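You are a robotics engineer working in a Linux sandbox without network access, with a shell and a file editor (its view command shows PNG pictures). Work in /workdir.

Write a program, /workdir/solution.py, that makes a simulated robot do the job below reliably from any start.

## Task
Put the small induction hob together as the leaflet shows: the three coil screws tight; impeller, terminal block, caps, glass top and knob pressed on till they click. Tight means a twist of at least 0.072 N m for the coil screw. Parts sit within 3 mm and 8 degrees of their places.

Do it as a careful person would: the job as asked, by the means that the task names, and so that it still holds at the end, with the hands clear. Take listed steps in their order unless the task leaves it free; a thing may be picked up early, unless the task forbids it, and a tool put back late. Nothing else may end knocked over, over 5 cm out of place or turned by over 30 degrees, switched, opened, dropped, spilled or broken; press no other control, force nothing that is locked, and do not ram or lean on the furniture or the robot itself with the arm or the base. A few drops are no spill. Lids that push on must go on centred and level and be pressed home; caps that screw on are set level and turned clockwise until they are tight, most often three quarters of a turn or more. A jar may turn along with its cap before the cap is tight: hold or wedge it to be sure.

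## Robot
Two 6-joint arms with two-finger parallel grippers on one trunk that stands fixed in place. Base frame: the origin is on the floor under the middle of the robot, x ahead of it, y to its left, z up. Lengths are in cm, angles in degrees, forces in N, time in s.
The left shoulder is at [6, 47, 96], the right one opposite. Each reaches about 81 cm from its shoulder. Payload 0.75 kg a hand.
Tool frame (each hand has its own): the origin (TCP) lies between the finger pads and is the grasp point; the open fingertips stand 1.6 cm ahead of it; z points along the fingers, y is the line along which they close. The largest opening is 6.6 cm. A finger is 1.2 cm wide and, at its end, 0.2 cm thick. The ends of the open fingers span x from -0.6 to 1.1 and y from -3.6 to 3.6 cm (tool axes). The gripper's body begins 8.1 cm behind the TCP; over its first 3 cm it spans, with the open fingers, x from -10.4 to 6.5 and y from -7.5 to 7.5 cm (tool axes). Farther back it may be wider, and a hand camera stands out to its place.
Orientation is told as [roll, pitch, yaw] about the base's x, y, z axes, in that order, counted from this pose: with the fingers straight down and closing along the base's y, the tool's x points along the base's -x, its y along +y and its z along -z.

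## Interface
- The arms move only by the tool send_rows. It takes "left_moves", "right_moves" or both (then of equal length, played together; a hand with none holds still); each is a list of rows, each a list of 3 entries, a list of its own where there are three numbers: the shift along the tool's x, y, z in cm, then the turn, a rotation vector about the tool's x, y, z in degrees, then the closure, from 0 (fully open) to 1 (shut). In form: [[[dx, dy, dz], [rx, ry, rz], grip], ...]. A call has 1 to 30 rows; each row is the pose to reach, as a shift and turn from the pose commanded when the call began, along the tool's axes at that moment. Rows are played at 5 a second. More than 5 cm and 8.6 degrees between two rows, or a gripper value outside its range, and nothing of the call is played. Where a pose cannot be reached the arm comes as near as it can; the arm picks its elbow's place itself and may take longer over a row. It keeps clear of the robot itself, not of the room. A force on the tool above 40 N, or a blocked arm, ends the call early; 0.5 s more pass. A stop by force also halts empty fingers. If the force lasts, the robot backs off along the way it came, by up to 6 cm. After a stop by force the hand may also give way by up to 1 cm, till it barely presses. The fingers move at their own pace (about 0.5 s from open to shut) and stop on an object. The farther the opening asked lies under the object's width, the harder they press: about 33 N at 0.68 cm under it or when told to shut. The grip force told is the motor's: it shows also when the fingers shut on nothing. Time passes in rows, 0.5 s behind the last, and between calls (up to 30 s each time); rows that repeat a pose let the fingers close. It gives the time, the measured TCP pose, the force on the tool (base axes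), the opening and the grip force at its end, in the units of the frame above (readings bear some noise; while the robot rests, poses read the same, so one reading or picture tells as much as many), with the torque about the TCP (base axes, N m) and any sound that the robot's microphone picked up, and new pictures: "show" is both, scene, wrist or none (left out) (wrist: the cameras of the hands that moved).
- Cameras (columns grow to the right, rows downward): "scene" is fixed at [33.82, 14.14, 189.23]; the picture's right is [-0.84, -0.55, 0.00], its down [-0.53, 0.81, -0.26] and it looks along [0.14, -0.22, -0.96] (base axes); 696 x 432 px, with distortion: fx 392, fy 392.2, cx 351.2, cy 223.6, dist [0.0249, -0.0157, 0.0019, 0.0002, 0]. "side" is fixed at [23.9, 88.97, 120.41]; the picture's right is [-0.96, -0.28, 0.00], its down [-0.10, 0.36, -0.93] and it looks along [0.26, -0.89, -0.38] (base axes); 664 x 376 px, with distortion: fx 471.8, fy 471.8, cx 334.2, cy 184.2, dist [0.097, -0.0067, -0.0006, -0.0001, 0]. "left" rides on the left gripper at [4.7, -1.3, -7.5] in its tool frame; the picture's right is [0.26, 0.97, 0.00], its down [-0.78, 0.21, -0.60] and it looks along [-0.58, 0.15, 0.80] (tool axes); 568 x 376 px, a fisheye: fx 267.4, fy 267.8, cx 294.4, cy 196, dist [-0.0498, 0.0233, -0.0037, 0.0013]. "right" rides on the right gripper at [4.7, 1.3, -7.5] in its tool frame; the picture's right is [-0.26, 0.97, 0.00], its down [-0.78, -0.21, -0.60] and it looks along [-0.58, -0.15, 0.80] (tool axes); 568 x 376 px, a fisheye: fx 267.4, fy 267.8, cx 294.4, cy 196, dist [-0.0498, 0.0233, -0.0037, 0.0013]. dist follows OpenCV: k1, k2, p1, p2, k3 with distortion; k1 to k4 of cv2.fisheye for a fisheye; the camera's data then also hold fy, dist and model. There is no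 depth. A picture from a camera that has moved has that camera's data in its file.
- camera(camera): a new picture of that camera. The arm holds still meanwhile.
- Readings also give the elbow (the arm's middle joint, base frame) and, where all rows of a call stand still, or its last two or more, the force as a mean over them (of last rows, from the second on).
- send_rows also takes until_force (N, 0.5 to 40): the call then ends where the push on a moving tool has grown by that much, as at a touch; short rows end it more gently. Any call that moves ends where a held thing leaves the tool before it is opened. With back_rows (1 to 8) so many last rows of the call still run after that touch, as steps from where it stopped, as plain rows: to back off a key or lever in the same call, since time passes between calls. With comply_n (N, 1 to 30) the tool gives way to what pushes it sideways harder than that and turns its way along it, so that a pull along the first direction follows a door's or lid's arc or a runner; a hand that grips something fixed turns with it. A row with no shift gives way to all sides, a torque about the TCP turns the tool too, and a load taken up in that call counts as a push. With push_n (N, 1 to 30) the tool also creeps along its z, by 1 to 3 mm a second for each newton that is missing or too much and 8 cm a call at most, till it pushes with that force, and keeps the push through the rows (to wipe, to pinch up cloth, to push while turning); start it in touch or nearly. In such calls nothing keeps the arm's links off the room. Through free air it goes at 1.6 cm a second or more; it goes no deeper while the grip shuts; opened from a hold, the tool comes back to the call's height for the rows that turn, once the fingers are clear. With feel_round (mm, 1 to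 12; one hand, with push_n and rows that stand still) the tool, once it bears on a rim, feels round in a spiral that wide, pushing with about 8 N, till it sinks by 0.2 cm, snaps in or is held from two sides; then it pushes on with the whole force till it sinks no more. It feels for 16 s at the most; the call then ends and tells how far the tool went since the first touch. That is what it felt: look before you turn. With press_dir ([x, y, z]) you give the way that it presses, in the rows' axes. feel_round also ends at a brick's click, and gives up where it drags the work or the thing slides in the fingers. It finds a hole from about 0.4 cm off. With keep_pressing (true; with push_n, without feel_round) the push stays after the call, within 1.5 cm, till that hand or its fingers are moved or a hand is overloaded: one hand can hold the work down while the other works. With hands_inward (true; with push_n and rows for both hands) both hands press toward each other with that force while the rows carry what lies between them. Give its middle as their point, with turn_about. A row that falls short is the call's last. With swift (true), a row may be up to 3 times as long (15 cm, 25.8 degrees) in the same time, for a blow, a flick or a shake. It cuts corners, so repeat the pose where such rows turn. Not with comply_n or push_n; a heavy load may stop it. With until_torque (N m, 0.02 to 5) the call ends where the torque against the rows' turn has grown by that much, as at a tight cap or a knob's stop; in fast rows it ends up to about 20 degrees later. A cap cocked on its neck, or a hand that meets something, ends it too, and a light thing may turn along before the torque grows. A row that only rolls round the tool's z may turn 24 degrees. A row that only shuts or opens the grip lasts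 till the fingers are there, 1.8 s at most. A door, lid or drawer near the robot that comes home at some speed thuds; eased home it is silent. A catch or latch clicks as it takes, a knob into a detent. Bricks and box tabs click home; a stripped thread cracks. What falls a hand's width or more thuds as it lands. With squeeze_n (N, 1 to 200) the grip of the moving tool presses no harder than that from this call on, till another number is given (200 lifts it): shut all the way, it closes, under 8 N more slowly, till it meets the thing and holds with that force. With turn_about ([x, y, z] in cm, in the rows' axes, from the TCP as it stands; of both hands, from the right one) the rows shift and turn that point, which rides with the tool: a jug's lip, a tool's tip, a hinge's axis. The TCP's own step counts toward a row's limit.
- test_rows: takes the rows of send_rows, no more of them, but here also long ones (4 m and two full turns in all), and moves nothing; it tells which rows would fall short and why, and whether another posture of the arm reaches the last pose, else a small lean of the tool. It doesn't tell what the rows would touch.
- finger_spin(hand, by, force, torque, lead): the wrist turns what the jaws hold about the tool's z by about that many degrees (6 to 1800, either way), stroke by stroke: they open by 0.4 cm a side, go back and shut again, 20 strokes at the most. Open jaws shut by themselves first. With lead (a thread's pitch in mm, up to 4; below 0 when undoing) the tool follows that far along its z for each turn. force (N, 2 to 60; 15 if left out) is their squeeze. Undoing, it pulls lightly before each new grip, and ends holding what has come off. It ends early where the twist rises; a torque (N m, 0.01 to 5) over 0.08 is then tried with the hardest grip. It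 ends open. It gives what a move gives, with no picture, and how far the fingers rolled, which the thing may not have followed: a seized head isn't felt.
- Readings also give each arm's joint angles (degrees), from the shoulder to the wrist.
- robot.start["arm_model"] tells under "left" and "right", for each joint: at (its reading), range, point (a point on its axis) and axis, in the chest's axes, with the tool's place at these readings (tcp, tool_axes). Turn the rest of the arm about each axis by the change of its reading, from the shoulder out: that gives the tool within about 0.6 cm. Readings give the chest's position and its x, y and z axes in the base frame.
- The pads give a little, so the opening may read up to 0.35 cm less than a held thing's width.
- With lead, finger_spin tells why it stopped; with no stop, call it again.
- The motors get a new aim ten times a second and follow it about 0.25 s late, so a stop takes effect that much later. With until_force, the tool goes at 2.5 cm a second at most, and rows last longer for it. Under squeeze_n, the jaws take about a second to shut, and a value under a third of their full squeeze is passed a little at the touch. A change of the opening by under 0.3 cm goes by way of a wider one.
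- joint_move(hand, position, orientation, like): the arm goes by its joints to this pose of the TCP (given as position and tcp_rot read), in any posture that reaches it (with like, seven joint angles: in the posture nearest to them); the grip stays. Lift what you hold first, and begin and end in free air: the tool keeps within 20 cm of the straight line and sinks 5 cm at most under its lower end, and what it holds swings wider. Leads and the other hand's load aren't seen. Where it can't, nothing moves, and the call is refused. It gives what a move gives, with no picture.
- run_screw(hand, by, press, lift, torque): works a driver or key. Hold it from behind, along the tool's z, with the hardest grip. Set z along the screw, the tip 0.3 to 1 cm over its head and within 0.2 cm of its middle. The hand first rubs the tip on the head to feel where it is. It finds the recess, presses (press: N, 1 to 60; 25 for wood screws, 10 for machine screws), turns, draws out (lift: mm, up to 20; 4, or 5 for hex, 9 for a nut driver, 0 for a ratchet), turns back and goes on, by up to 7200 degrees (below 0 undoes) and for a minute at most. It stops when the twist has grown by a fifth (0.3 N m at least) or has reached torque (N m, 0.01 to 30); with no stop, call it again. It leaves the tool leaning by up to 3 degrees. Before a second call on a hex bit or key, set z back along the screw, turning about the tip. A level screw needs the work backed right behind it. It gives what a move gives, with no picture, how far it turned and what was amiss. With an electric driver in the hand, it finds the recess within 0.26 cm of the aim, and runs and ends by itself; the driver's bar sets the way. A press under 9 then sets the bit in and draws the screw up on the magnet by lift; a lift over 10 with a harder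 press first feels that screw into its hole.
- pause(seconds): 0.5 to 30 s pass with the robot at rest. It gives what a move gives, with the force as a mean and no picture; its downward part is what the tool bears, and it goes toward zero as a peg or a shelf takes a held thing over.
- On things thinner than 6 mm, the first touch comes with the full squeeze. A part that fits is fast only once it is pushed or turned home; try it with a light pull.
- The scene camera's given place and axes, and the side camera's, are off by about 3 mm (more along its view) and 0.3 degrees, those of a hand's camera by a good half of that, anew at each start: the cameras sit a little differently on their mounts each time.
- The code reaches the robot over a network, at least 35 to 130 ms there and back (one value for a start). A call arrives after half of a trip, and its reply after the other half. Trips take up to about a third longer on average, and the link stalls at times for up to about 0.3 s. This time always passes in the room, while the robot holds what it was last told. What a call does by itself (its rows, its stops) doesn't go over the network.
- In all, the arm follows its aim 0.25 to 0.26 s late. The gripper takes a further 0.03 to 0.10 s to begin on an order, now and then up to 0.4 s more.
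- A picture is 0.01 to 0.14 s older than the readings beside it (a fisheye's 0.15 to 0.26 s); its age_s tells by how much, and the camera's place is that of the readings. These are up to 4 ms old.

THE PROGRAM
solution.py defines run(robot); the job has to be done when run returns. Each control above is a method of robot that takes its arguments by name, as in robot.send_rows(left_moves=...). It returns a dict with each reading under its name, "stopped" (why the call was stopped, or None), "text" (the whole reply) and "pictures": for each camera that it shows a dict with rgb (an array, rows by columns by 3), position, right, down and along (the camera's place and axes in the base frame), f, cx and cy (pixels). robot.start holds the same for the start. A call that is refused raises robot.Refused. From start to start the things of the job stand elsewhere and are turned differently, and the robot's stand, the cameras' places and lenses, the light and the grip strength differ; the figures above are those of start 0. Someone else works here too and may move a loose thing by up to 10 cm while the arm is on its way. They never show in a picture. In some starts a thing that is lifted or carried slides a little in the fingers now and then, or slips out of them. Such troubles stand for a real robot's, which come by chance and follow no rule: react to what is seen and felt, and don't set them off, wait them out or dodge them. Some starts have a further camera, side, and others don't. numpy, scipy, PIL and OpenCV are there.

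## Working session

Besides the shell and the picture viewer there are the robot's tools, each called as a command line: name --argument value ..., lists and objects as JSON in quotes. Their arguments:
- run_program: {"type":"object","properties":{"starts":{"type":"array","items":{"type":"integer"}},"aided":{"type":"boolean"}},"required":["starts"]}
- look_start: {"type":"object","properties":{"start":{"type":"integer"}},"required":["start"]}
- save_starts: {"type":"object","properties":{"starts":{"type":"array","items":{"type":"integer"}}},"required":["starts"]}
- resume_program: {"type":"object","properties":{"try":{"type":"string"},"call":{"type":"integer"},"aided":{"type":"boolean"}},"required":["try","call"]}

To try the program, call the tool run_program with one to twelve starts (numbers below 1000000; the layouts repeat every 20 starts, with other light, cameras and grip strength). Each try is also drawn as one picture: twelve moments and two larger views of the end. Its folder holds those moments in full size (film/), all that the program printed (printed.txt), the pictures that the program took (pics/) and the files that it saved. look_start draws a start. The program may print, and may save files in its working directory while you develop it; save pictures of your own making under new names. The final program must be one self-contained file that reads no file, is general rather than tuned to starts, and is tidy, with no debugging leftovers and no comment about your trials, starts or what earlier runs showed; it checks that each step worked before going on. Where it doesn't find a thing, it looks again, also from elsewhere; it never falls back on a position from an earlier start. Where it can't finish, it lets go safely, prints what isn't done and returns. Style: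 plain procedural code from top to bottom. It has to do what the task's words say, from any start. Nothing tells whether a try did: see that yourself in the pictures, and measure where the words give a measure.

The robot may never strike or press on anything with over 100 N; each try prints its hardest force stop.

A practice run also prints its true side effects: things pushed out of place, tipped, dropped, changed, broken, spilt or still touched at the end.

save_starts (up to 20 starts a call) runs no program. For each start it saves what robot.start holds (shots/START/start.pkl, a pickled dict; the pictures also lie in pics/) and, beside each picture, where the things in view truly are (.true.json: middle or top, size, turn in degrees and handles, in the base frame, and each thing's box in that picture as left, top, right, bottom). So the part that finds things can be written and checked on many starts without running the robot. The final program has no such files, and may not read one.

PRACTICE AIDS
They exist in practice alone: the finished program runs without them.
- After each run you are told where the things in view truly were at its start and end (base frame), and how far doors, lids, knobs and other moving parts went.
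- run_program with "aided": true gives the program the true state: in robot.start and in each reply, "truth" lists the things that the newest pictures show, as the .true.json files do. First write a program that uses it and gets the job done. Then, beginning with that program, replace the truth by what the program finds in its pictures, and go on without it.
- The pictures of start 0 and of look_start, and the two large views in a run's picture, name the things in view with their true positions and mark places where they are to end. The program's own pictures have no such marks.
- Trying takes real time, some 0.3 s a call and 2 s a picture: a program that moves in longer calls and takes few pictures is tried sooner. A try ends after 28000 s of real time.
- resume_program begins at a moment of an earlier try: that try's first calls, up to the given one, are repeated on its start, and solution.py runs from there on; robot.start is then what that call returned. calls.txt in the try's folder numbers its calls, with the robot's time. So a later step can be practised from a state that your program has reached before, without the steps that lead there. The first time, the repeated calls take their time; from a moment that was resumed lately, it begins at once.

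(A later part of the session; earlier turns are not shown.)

View /workdir/runs/063_start43/film.png

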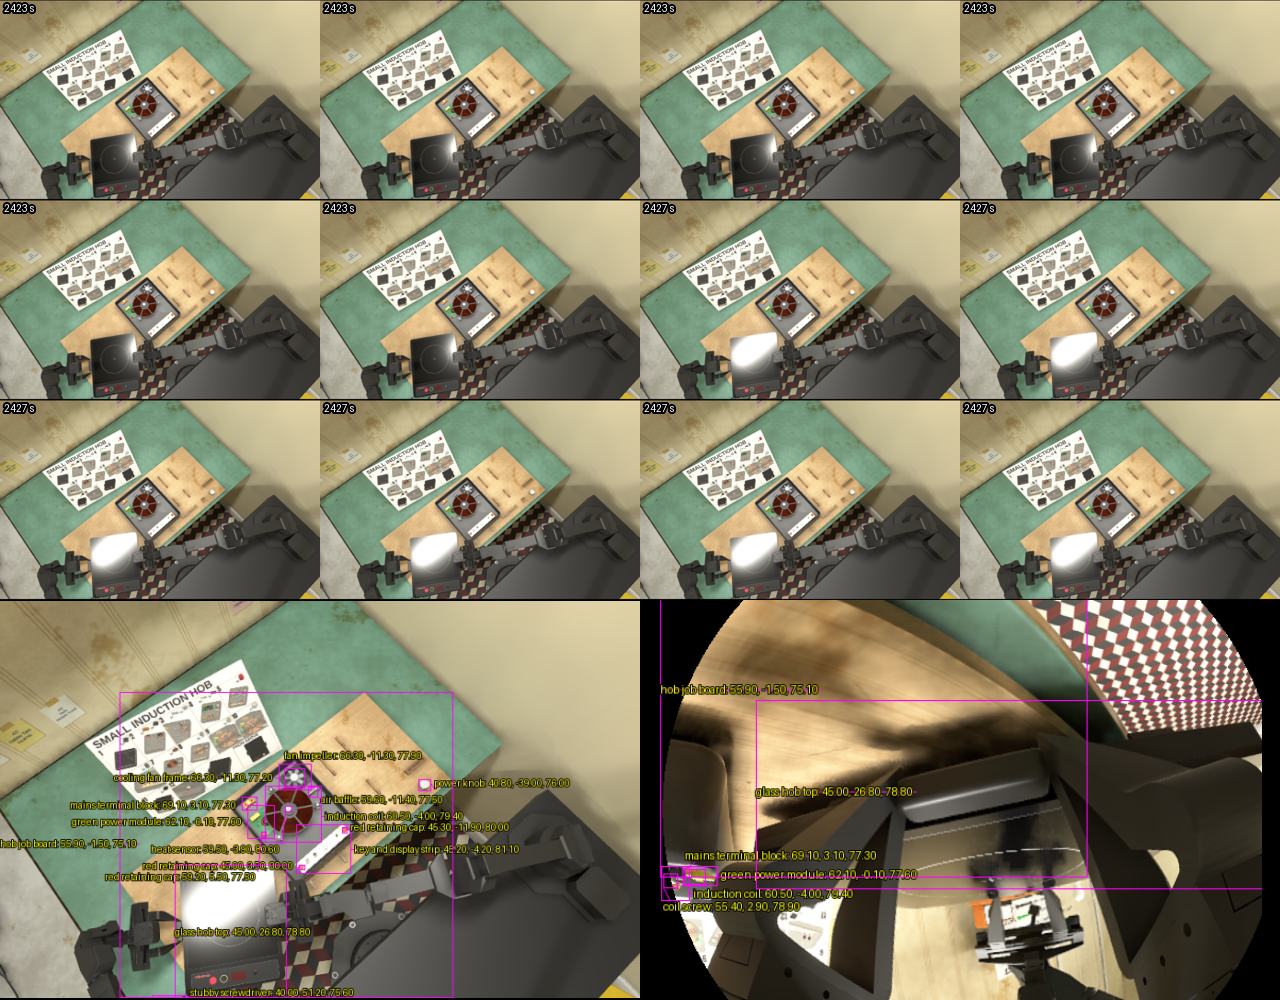

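```bash
cd /workdir && wc -l src/* && cat mk.sh && cat src/a_math.py src/b_solids.py src/b2_kit.py
```

```text
    68 src/a_math.py
   137 src/b2_kit.py
   127 src/b_solids.py
   299 src/c_arm.py
   281 src/d_vision.py
   264 src/e_survey.py
   189 src/f_plan.py
   216 src/g_slide.py
   253 src/h_fit.py
   173 src/i_screws.py
   146 src/j_glass.py
    84 src/k_run.py
  2237 total
#!/bin/bash
# mk.sh [harness] : builds solution.py
cd /workdir; cat $(ls src/*.py | sed 's/b_/b1_/' | sort | sed 's/b1_/b_/') ${1:+dev/spy.py dev/$1.py} > solution.py; python -m py_compile solution.py && wc -l solution.py
import functools
import itertools
from collections import namedtuple
from types import SimpleNamespace

import cv2
import numpy as np
from scipy.optimize import least_squares
from scipy.spatial.distance import cdist
from scipy.spatial.transform import Rotation

# ----------------------------------------------------------------------------
# Poses (4 x 4 matrices; centimetres and degrees throughout)
# ----------------------------------------------------------------------------

inv = np.linalg.inv
norm = np.linalg.norm


def shift(x=0.0, y=0.0, z=0.0):
    pose = np.eye(4)
    pose[:3, 3] = x, y, z
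    return pose


def turn(x=0.0, y=0.0, z=0.0):
    """Rotation by a rotation vector."""
    pose = np.eye(4)
    pose[:3, :3] = cv2.Rodrigues(np.radians([x, y, z]))[0]
    return pose


def nudge(six):
    """Pose from a shift and a rotation vector."""
    pose = turn(*six[3:])
    pose[:3, 3] = six[:3]
    return pose


def six_of(pose):
    """Shift and rotation vector of a pose."""
    return np.r_[pose[:3, 3], Rotation.from_matrix(pose[:3, :3]).as_rotvec(degrees=True)]


def carry(pose, points):
    return np.asarray(points, float) @ pose[:3, :3].T + pose[:3, 3]


def wrap(angle, period=360.0):
    return (angle + period / 2) % period - period / 2


def bearing(vector):
    return np.degrees(np.arctan2(vector[1], vector[0]))


def yaw_of(pose):
    return np.degrees(np.arctan2(pose[1, 0] - pose[0, 1], pose[0, 0] + pose[1, 1]))


def tilt_of(pose):
    return np.degrees(np.arccos(np.clip(pose[2, 2], -1, 1)))


def polar(radius, angle):
    return radius * np.array([np.cos(np.radians(angle)), np.sin(np.radians(angle))])


# ----------------------------------------------------------------------------
# Shapes: upright prisms with rounded corners
# ----------------------------------------------------------------------------

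# use: which edges show (t top, b bottom, s sides, r a rounded rim) and whether it hides what is behind it (o)
Solid = namedtuple("Solid", "x y hx hy corner z0 z1 yaw use")


def block(x, y, hx, hy, z0, z1, use="tbso", corner=0.0, yaw=0.0):
    return Solid(x, y, hx, hy, corner, z0, z1, yaw, use)


def drum(x, y, radius, z0, z1, use="tbso"):
    return Solid(x, y, radius, radius, radius, z0, z1, 0.0, use)


def circle(x, y, radius, z):
    return drum(x, y, radius, z, z, "t")


def moved(shape, x, y, z):
    return [solid._replace(x=solid.x + x, y=solid.y + y, z0=solid.z0 + z, z1=solid.z1 + z) for solid in shape]


def spacing(solid):
    return min(max((solid.hx + solid.hy) / 18, 0.07), 0.6)


@functools.cache
def outline(solid):
    """Points round a solid's plan, in order, and their outward normals."""
    step = spacing(solid)
    points, normals = [], []
    for side in range(4):
        out, along = polar(1, 90 * side), polar(1, 90 * side + 90)
        depth, half = (solid.hy, solid.hx) if side % 2 else (solid.hx, solid.hy)
        flat = half - solid.corner
        count = int(round(2 * flat / step))
        for i in range(count):
            points.append(out * depth + along * flat * ((2 * i + 1) / count - 1))
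            normals.append(out)
        count = int(round(solid.corner * np.pi / 2 / step))
        for i in range(count):
            normals.append(polar(1, 90 * (side + (i + 0.5) / count)))
            points.append(out * (depth - solid.corner) + along * flat + normals[-1] * solid.corner)
    spin = turn(z=solid.yaw)[:2, :2]
    return np.array(points) @ spin.T + (solid.x, solid.y), np.array(normals) @ spin.T


def edges_of(shape, eye):
    """Edges that face the eye, as rows of a point and the stretch of edge round it."""
    rows = []
    for solid in shape:
        if solid.use == "o":
            continue
        points, normals = outline(solid)
        facing = ((eye[:2] - points) * normals).sum(1) > 0
        along = normals[:, ::-1] * (-1, 1) * spacing(solid)
        for letter, z, whole in (("t", solid.z1, eye[2] > solid.z1), ("b", solid.z0, eye[2] < solid.z0)):
            if letter in solid.use:
                rows.append(np.insert(np.c_[points, along], [2, 4], [z, 0], axis=1)[facing | whole])
        if "r" in solid.use:
            out, up = polar(0.12, bearing((((eye[:2] - points) * normals).sum(1), eye[2] - solid.z1)) + np.where(facing, 90, -90))
            rows.append(np.c_[points + out[:, None] * normals, solid.z1 + up, along, 0 * up])
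        if "s" in solid.use:
            heights = np.arange(solid.z0 + 0.07, solid.z1 - 0.03, 0.1)
            rows.append(np.reshape([[x, y, z, 0, 0, 0.1] for x, y in flanks(solid, eye) for z in heights], (-1, 6)))
    return np.vstack(rows)


def flanks(solid, eye):
    """The two places where the line of sight grazes a solid's plan."""
    spin = turn(z=solid.yaw)[:2, :2]
    local = (eye[:2] - (solid.x, solid.y)) @ spin
    inner = np.array([solid.hx, solid.hy]) - solid.corner
    if norm(np.maximum(abs(local) - inner, 0)) < solid.corner + 0.2:
        return []
    centres = inner * np.array([[1, 1], [1, -1], [-1, 1], [-1, -1]])
    middle = bearing(-local)
    angles = wrap(bearing((centres - local).T) - middle)
    spread = np.degrees(np.arcsin(solid.corner / norm(centres - local, axis=1)))
    places = []
    for sign in (1, -1):
        i = np.argmax(sign * angles + spread)
        places.append(centres[i] + polar(solid.corner, middle + angles[i] + sign * (spread[i] + 90)))
    return np.array(places) @ spin.T + (solid.x, solid.y)


def hidden_by(shape, points, eye, grow):
    """Which of the points the shape, grown by a margin, hides from the eye."""
    hidden = np.zeros(len(points), bool)
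    for solid in shape:
        if "o" not in solid.use:
            continue
        to_solid = turn(z=-solid.yaw) @ shift(-solid.x, -solid.y, -(solid.z0 + solid.z1) / 2)
        start = carry(to_solid, points)
        way = carry(to_solid, eye) - start + 1e-9
        half = np.maximum(np.array([solid.hx, solid.hy, (solid.z1 - solid.z0) / 2]) + grow, 0.01)
        if solid.corner < solid.hx:
            half[:2] -= 0.3 * solid.corner
        a, b = (-half - start) / way, (half - start) / way
        enter, leave = np.minimum(a, b).max(1), np.maximum(a, b).min(1)
        if solid.corner == solid.hx == solid.hy:
            length = (way[:, :2] ** 2).sum(1)
            middle = -(start[:, :2] * way[:, :2]).sum(1) / length
            chord = np.sqrt(np.maximum(middle ** 2 - ((start[:, :2] ** 2).sum(1) - half[0] ** 2) / length, 0))
            enter, leave = np.maximum(enter, middle - chord), np.minimum(leave, middle + chord)
        hidden |= np.maximum(enter, 0) < np.minimum(leave, 1)
    return hidden


def distance_to(shape, points):
    """Distance of points from a shape, below zero inside it."""
    nearest = np.full(points.shape[:-1], np.inf)
    for solid in shape:
        if "o" in solid.use:
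            local = carry(turn(z=-solid.yaw) @ shift(-solid.x, -solid.y, -(solid.z0 + solid.z1) / 2), points)
            x, y, z = np.moveaxis(abs(local), -1, 0)
            plan = corner_distance(x - solid.hx + solid.corner, y - solid.hy + solid.corner) - solid.corner
            nearest = np.minimum(nearest, corner_distance(plan, z - (solid.z1 - solid.z0) / 2))
    return nearest


def corner_distance(a, b):
    return np.hypot(np.maximum(a, 0), np.maximum(b, 0)) + np.minimum(np.maximum(a, b), 0)


# ----------------------------------------------------------------------------
# The kit: each shape stands on its own origin, the way it sits in the hob
# ----------------------------------------------------------------------------

COIL_MIDDLE = np.array([2.5, 0.0])
FAN_MIDDLE = (9.2, -7.5)
STRIP_X, SHAFT_Y, STUD_YS = -11.8, -4.8, (5.5, 2.9)
COIL_ANGLES = (0, 120, 240)
COIL_POSTS = [COIL_MIDDLE + polar(8, angle) for angle in COIL_ANGLES]
MODULE_PEGS = [(8.0, -1.9), (2.4, 9.5)]
STRIP_PEGS = [(STRIP_X, 7.7), (STRIP_X, -7.7)]
HANDLE_X = 0.9
WALL = SimpleNamespace(x=14.38, y=11.88, top=4.8, bottom=0.9, floor=1.2)

BOARD = [block(0, 0, 19, 45, -1.2, 0, "to")]
BASE = [
    block(0, 0, WALL.x, WALL.y, WALL.bottom, WALL.top - 0.2, "r", 1.0),
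    block(0, 0, WALL.x, WALL.y, WALL.bottom, WALL.floor, "o"),
    *[block(side * WALL.x, 0, 0.12, 12, WALL.bottom, WALL.top - 0.2, "o") for side in (1, -1)],
    *[block(0, side * WALL.y, 14.5, 0.12, WALL.bottom, WALL.top - 0.2, "o") for side in (1, -1)],
    *[circle(*FAN_MIDDLE, radius, WALL.floor) for radius in (1.5, 1.78, 2.13, 2.41, 2.78, 3.05)],
    *[drum(*post, 0.66, WALL.floor, 3.6) for post in COIL_POSTS],
    *[circle(*post, 0.21, 3.6) for post in COIL_POSTS],
    *[block(*(post + polar(0.98, angle + side)), 0.5, 0.06, 3.4, 4.0, "to", yaw=angle)
      for post, angle in zip(COIL_POSTS, COIL_ANGLES) for side in (90, -90)],
    *[block(2.5, -7.5 + side * 2.9, 0.5, 0.43, WALL.floor, 2.35) for side in (1, -1)],
    *[drum(x, y, 0.2, 1.2, 1.9, "so") for x, y in ((12.2, -4.5), (6.2, -10.5), (12.2, 8.1), (12.2, 5.9))],
    *[drum(x, y, 0.6, WALL.floor, 1.45, "to") for x, y in MODULE_PEGS],
    *[drum(10.4 - x, y, 0.5, WALL.floor, 1.45, "to") for x, y in MODULE_PEGS],
    *[drum(x, y, 0.6, WALL.floor, 3.95) for x, y in STRIP_PEGS],
    *[drum(*peg, 0.23, z, z + 0.7, "s") for pegs, z in ((MODULE_PEGS, 1.5), (STRIP_PEGS, 3.95)) for peg in pegs],
    block(STRIP_X, 0, 0.6, 5.5, WALL.floor, 3.95),
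]
GLASS = [
    block(0, 0, 14.4, 12, 0.65, 2.55, "tbo", 1.2),
    *[block(HANDLE_X, side * 12.8, 2.47, 0.75, 1.2, 2.3, "to", 0.3) for side in (1, -1)],
    circle(*COIL_MIDDLE, 7.25, 2.55), circle(*COIL_MIDDLE, 7.0, 2.55), *[circle(STRIP_X, y, 0.9, 2.55) for y in STUD_YS],
    circle(STRIP_X, SHAFT_Y, 0.48, 2.55), block(STRIP_X, -0.6, 0.95, 1.68, 2.55, 2.55, "t"),
]
DRIVER = [block(0, 1.7, 1.7, 1.7, 0, 1.6, "to", 0.8), block(0, -0.8, 1.35, 0.7, 0, 2.2, "to", 0.2),
          block(0, -3.7, 0.25, 2.2, 0, 0.75, "to"), block(0, 1, 1.0, 2.0, 0, 3.3, "o")]
UPRIGHT_DRIVER = [
    drum(0, 0, 0.26, 0.05, 1.35, "bso"), drum(0, 0, 0.25, 1.35, 4.5, "so"), block(0, 0, 1.35, 1.3, 4.47, 5.5, "tbs", 1.05),
    block(0, 0, 1.68, 1.64, 6.9, 8.67, "ts", 1.25), drum(0, 0, 1.3, 4.47, 6.4, "o"), drum(0, 0, 1.62, 6.6, 9.0, "o"),
]
LYING = shift(0, -5.9, 0.42) @ turn(x=-82)
BELLY = 7.2
TERMINAL = [block(0, 0, 0.8, 1.8, 0, 1.2), block(0, 0, 0.7, 0.48, 1.2, 1.65),
            circle(0, 1.1, 0.24, 1.2), circle(0, -1.1, 0.24, 1.2)]
FAN_FRAME = [
    block(0, 0, 3.5, 3.5, 0, 0.3, "tbo", 0.4), drum(0, 0, 1.1, 0.3, 0.7), drum(0, 0, 3.3, 0.3, 1.65, "ts"),
    circle(0, 0, 3.03, 1.65), drum(0, 0, 0.2, 0.7, 1.6, "o"), circle(3, 3, 0.25, 0.3), circle(-3, -3, 0.25, 0.3),
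    *[block(*polar(3.16, angle), 0.14, 0.85, 0.3, 1.65, "o", yaw=angle) for angle in range(0, 360, 30)],
]
BAFFLE = [block(0, 0, 0.17, 3, 0.8, 2.3, "tso"), block(0, 0, 0.17, 3, 0, 0.8, "o")]
IMPELLER = [drum(0, 0, 1.2, 0.85, 1.3, "to"), drum(0, 0, 2.8, 0.1, 0.85, "o")]
STRIP = [
    block(0, 0, 1.6, 8.5, 0, 0.16, "to"), block(0, -0.6, 0.72, 1.46, 0.16, 1.38), block(0, SHAFT_Y, 0.69, 0.7, 0.16, 0.73),
    drum(0, SHAFT_Y, 0.29, 0.73, 3.8, "so"), *[drum(0, y, 0.38, 0.16, 0.6, "so") for y in STUD_YS],
    circle(0, 7.7, 0.24, 0.16), circle(0, -7.7, 0.24, 0.16),
]
MODULE = [
    block(0, 0, 3.6, 6.5, 0, 0.16, "to"), block(-0.53, -1.2, 2.15, 1.7, 0.16, 1.87),
    block(-1.43, -5, 1.6, 0.7, 0.16, 1.7), block(2.38, 4.4, 0.6, 1.4, 0.16, 1.55), drum(-0.43, 3, 1.28, 0.16, 1.0, "o"),
    circle(2.8, -5.7, 0.24, 0.16), circle(-2.8, 5.7, 0.24, 0.16),
]
CAP = [drum(0, 0, 0.6, 0, 1.08)]
SPRING = [drum(0, 0, 0.55, 0, 1.65)]
COIL = [
    drum(0, 0, 6.7, 0, 0.5, "tbo"), circle(0, 0, 2.3, 0.5), drum(0, 0, 1.5, 0.5, 1.2, "to"), circle(0, 0, 0.85, 1.2),
    *[block(*polar(7.7, angle), 1.2, 0.7, 0, 0.4, "tbo", yaw=angle) for angle in COIL_ANGLES],
    *[circle(*polar(8, angle), 0.24, 0.4) for angle in COIL_ANGLES],
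    *[block(*polar(4.5, angle), 2.3, 0.28, 0.5, 0.8, "to", yaw=angle) for angle in range(0, 360, 60)],
]
SCREW = [circle(0, 0, 0.3, 1.17), drum(0, 0, 0.37, 0.95, 1.1, "b"), drum(0, 0, 0.38, 0.7, 0.95, "o"), drum(0, 0, 0.25, 0, 0.7, "bso")]
HOLDER = [drum(0, 0, 0.79, 0.12, 1.5), circle(0, 0, 0.39, 1.48)]
SENSOR = [drum(0, 0, 0.7, 1.28, 1.4, "to"), drum(0, 0, 0.8, 0.82, 1.28), drum(0, 0, 0.35, 0, 0.82, "o")]
KNOB = [drum(0, 0, 1.45, 0, 1.5)]

# Weights on the logarithms of red, green and blue that tell a part's colour from the board's.
PALE, RED, WARM, ANY = (-5, 0, 5), (3, -3, 0), (3, 0, -3), None

# tip: where the fingertips go; yaws: the ways that the hand may face (None: the part may be turned at will);
# width and opening: of the jaws; lean: how far the hand may lean.
Grip = namedtuple("Grip", "tip yaws width opening lean", defaults=(35,))
ALL_ROUND = range(0, 360, 15)

# period: the turn after which it looks the same (0: round); feet: heights at which it may stand;
# rest: what it is laid out on.
Kind = namedtuple("Kind", "shape period tint grips feet rest", defaults=((), (0,), ()))


def slats(half_length, offset):
    return [block(0, side * offset, half_length, 0.25, -1, 0, "o") for side in (1, -1)]


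# In the order in which they are looked for.
KINDS = {
    "glass top": Kind(GLASS, 360, ANY),
    "base": Kind(BASE, 360, ANY),
    "coil": Kind(COIL, 120, ANY, [Grip((0, 0, 0.62), ALL_ROUND, 2.95, 3.8)], (1, 0), slats(7.4, 4.5)),
    "power module": Kind(MODULE, 360, ANY, [Grip((-0.53, -1.2, 0.7), (90, -90), 4.35, 5.3)], (1, 0), slats(2.9, 3.64)),
    "key strip": Kind(STRIP, 360, ANY, [Grip((0, -0.6, 0.4), (90, -90), 1.4, 2.3)], (1, 0), slats(1.3, 4.76)),
    "fan frame": Kind(FAN_FRAME, 180, WARM, [Grip((*polar(3.13, angle), 0.55), (angle + 90, angle - 90), 0.25, 1.4)
                                             for angle in range(0, 360, 30)]),
    "screwdriver": Kind(DRIVER, 360, ANY),
    "knob": Kind(KNOB, 0, PALE, [Grip((0, 0, 0.4), ALL_ROUND, 2.85, 3.8)]),
    "impeller": Kind(IMPELLER, 0, PALE, [Grip((0, 0, 0.9), None, 2.3, 3.2)]),
    "terminal block": Kind(TERMINAL, 180, WARM, [Grip((0, 0, 0.35), (0, 180), 3.55, 4.5), Grip((0, 0, 0.35), (90, -90), 1.55, 2.4)]),
    "air baffle": Kind(BAFFLE, 180, PALE, [Grip((0, 0, 1.1), (90, -90), 0.2, 1.4)], rest=[block(0, 0, 0.9, 3.8, 0, 0.8, "o")]),
    "sensor holder": Kind(HOLDER, 0, PALE, [Grip((0, 0, 0.85), None, 1.5, 2.4)]),
    "heat sensor": Kind(SENSOR, 0, PALE, [Grip((0, 0, 0.98), None, 1.45, 2.4)], (0.1,), [block(0, 0, 1.1, 1.1, -0.1, 0.8, "o")]),
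    "cap": Kind(CAP, 0, RED, [Grip((0, 0, 0.3), None, 1.1, 1.9)]),
    "spring": Kind(SPRING, 0, PALE, [Grip((0, 0, 0.6), None, 1.1, 1.9)]),
    "screw": Kind(SCREW, 0, PALE, [Grip((0, 0, 0.8), None, 0.8, 1.5, 14)], rest=[block(0, 0, 1, 1.5, 0, 0.5, "o")]),
}
COUNTS = {"cap": 4, "spring": 2, "screw": 3}

# The leaflet's steps inside the base: the part, its seat, and how it is made fast.
STEPS = [
    ("terminal block", (12.2, 7, WALL.floor), "click"),
    ("fan frame", (*FAN_MIDDLE, WALL.floor), "set"),
    ("air baffle", (2.5, -7.5, WALL.floor), "set"),
    ("impeller", (*FAN_MIDDLE, WALL.floor + 0.8), "click"),
    ("power module", (5.2, 3.8, 1.47), "set"),
    ("key strip", (STRIP_X, 0, 3.95), "set"),
    *[("cap", (*peg, 4.11), "click") for peg in STRIP_PEGS],
    *[("cap", (*peg, 1.63), "click") for peg in MODULE_PEGS],
    *[("spring", (STRIP_X, y, 4.11), "set") for y in STUD_YS],
    ("coil", (*COIL_MIDDLE, 3.6), "set"),
    *[("screw", (*COIL_POSTS[number], 3.5), "set") for number in (1, 0, 2)],
    *[("screwdriver", (*COIL_POSTS[number], 3.1), "drive") for number in (0, 2, 1)],
    ("sensor holder", (*COIL_MIDDLE, 4.0), "set"),
    ("heat sensor", (*COIL_MIDDLE, 4.65), "set"),
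]
```

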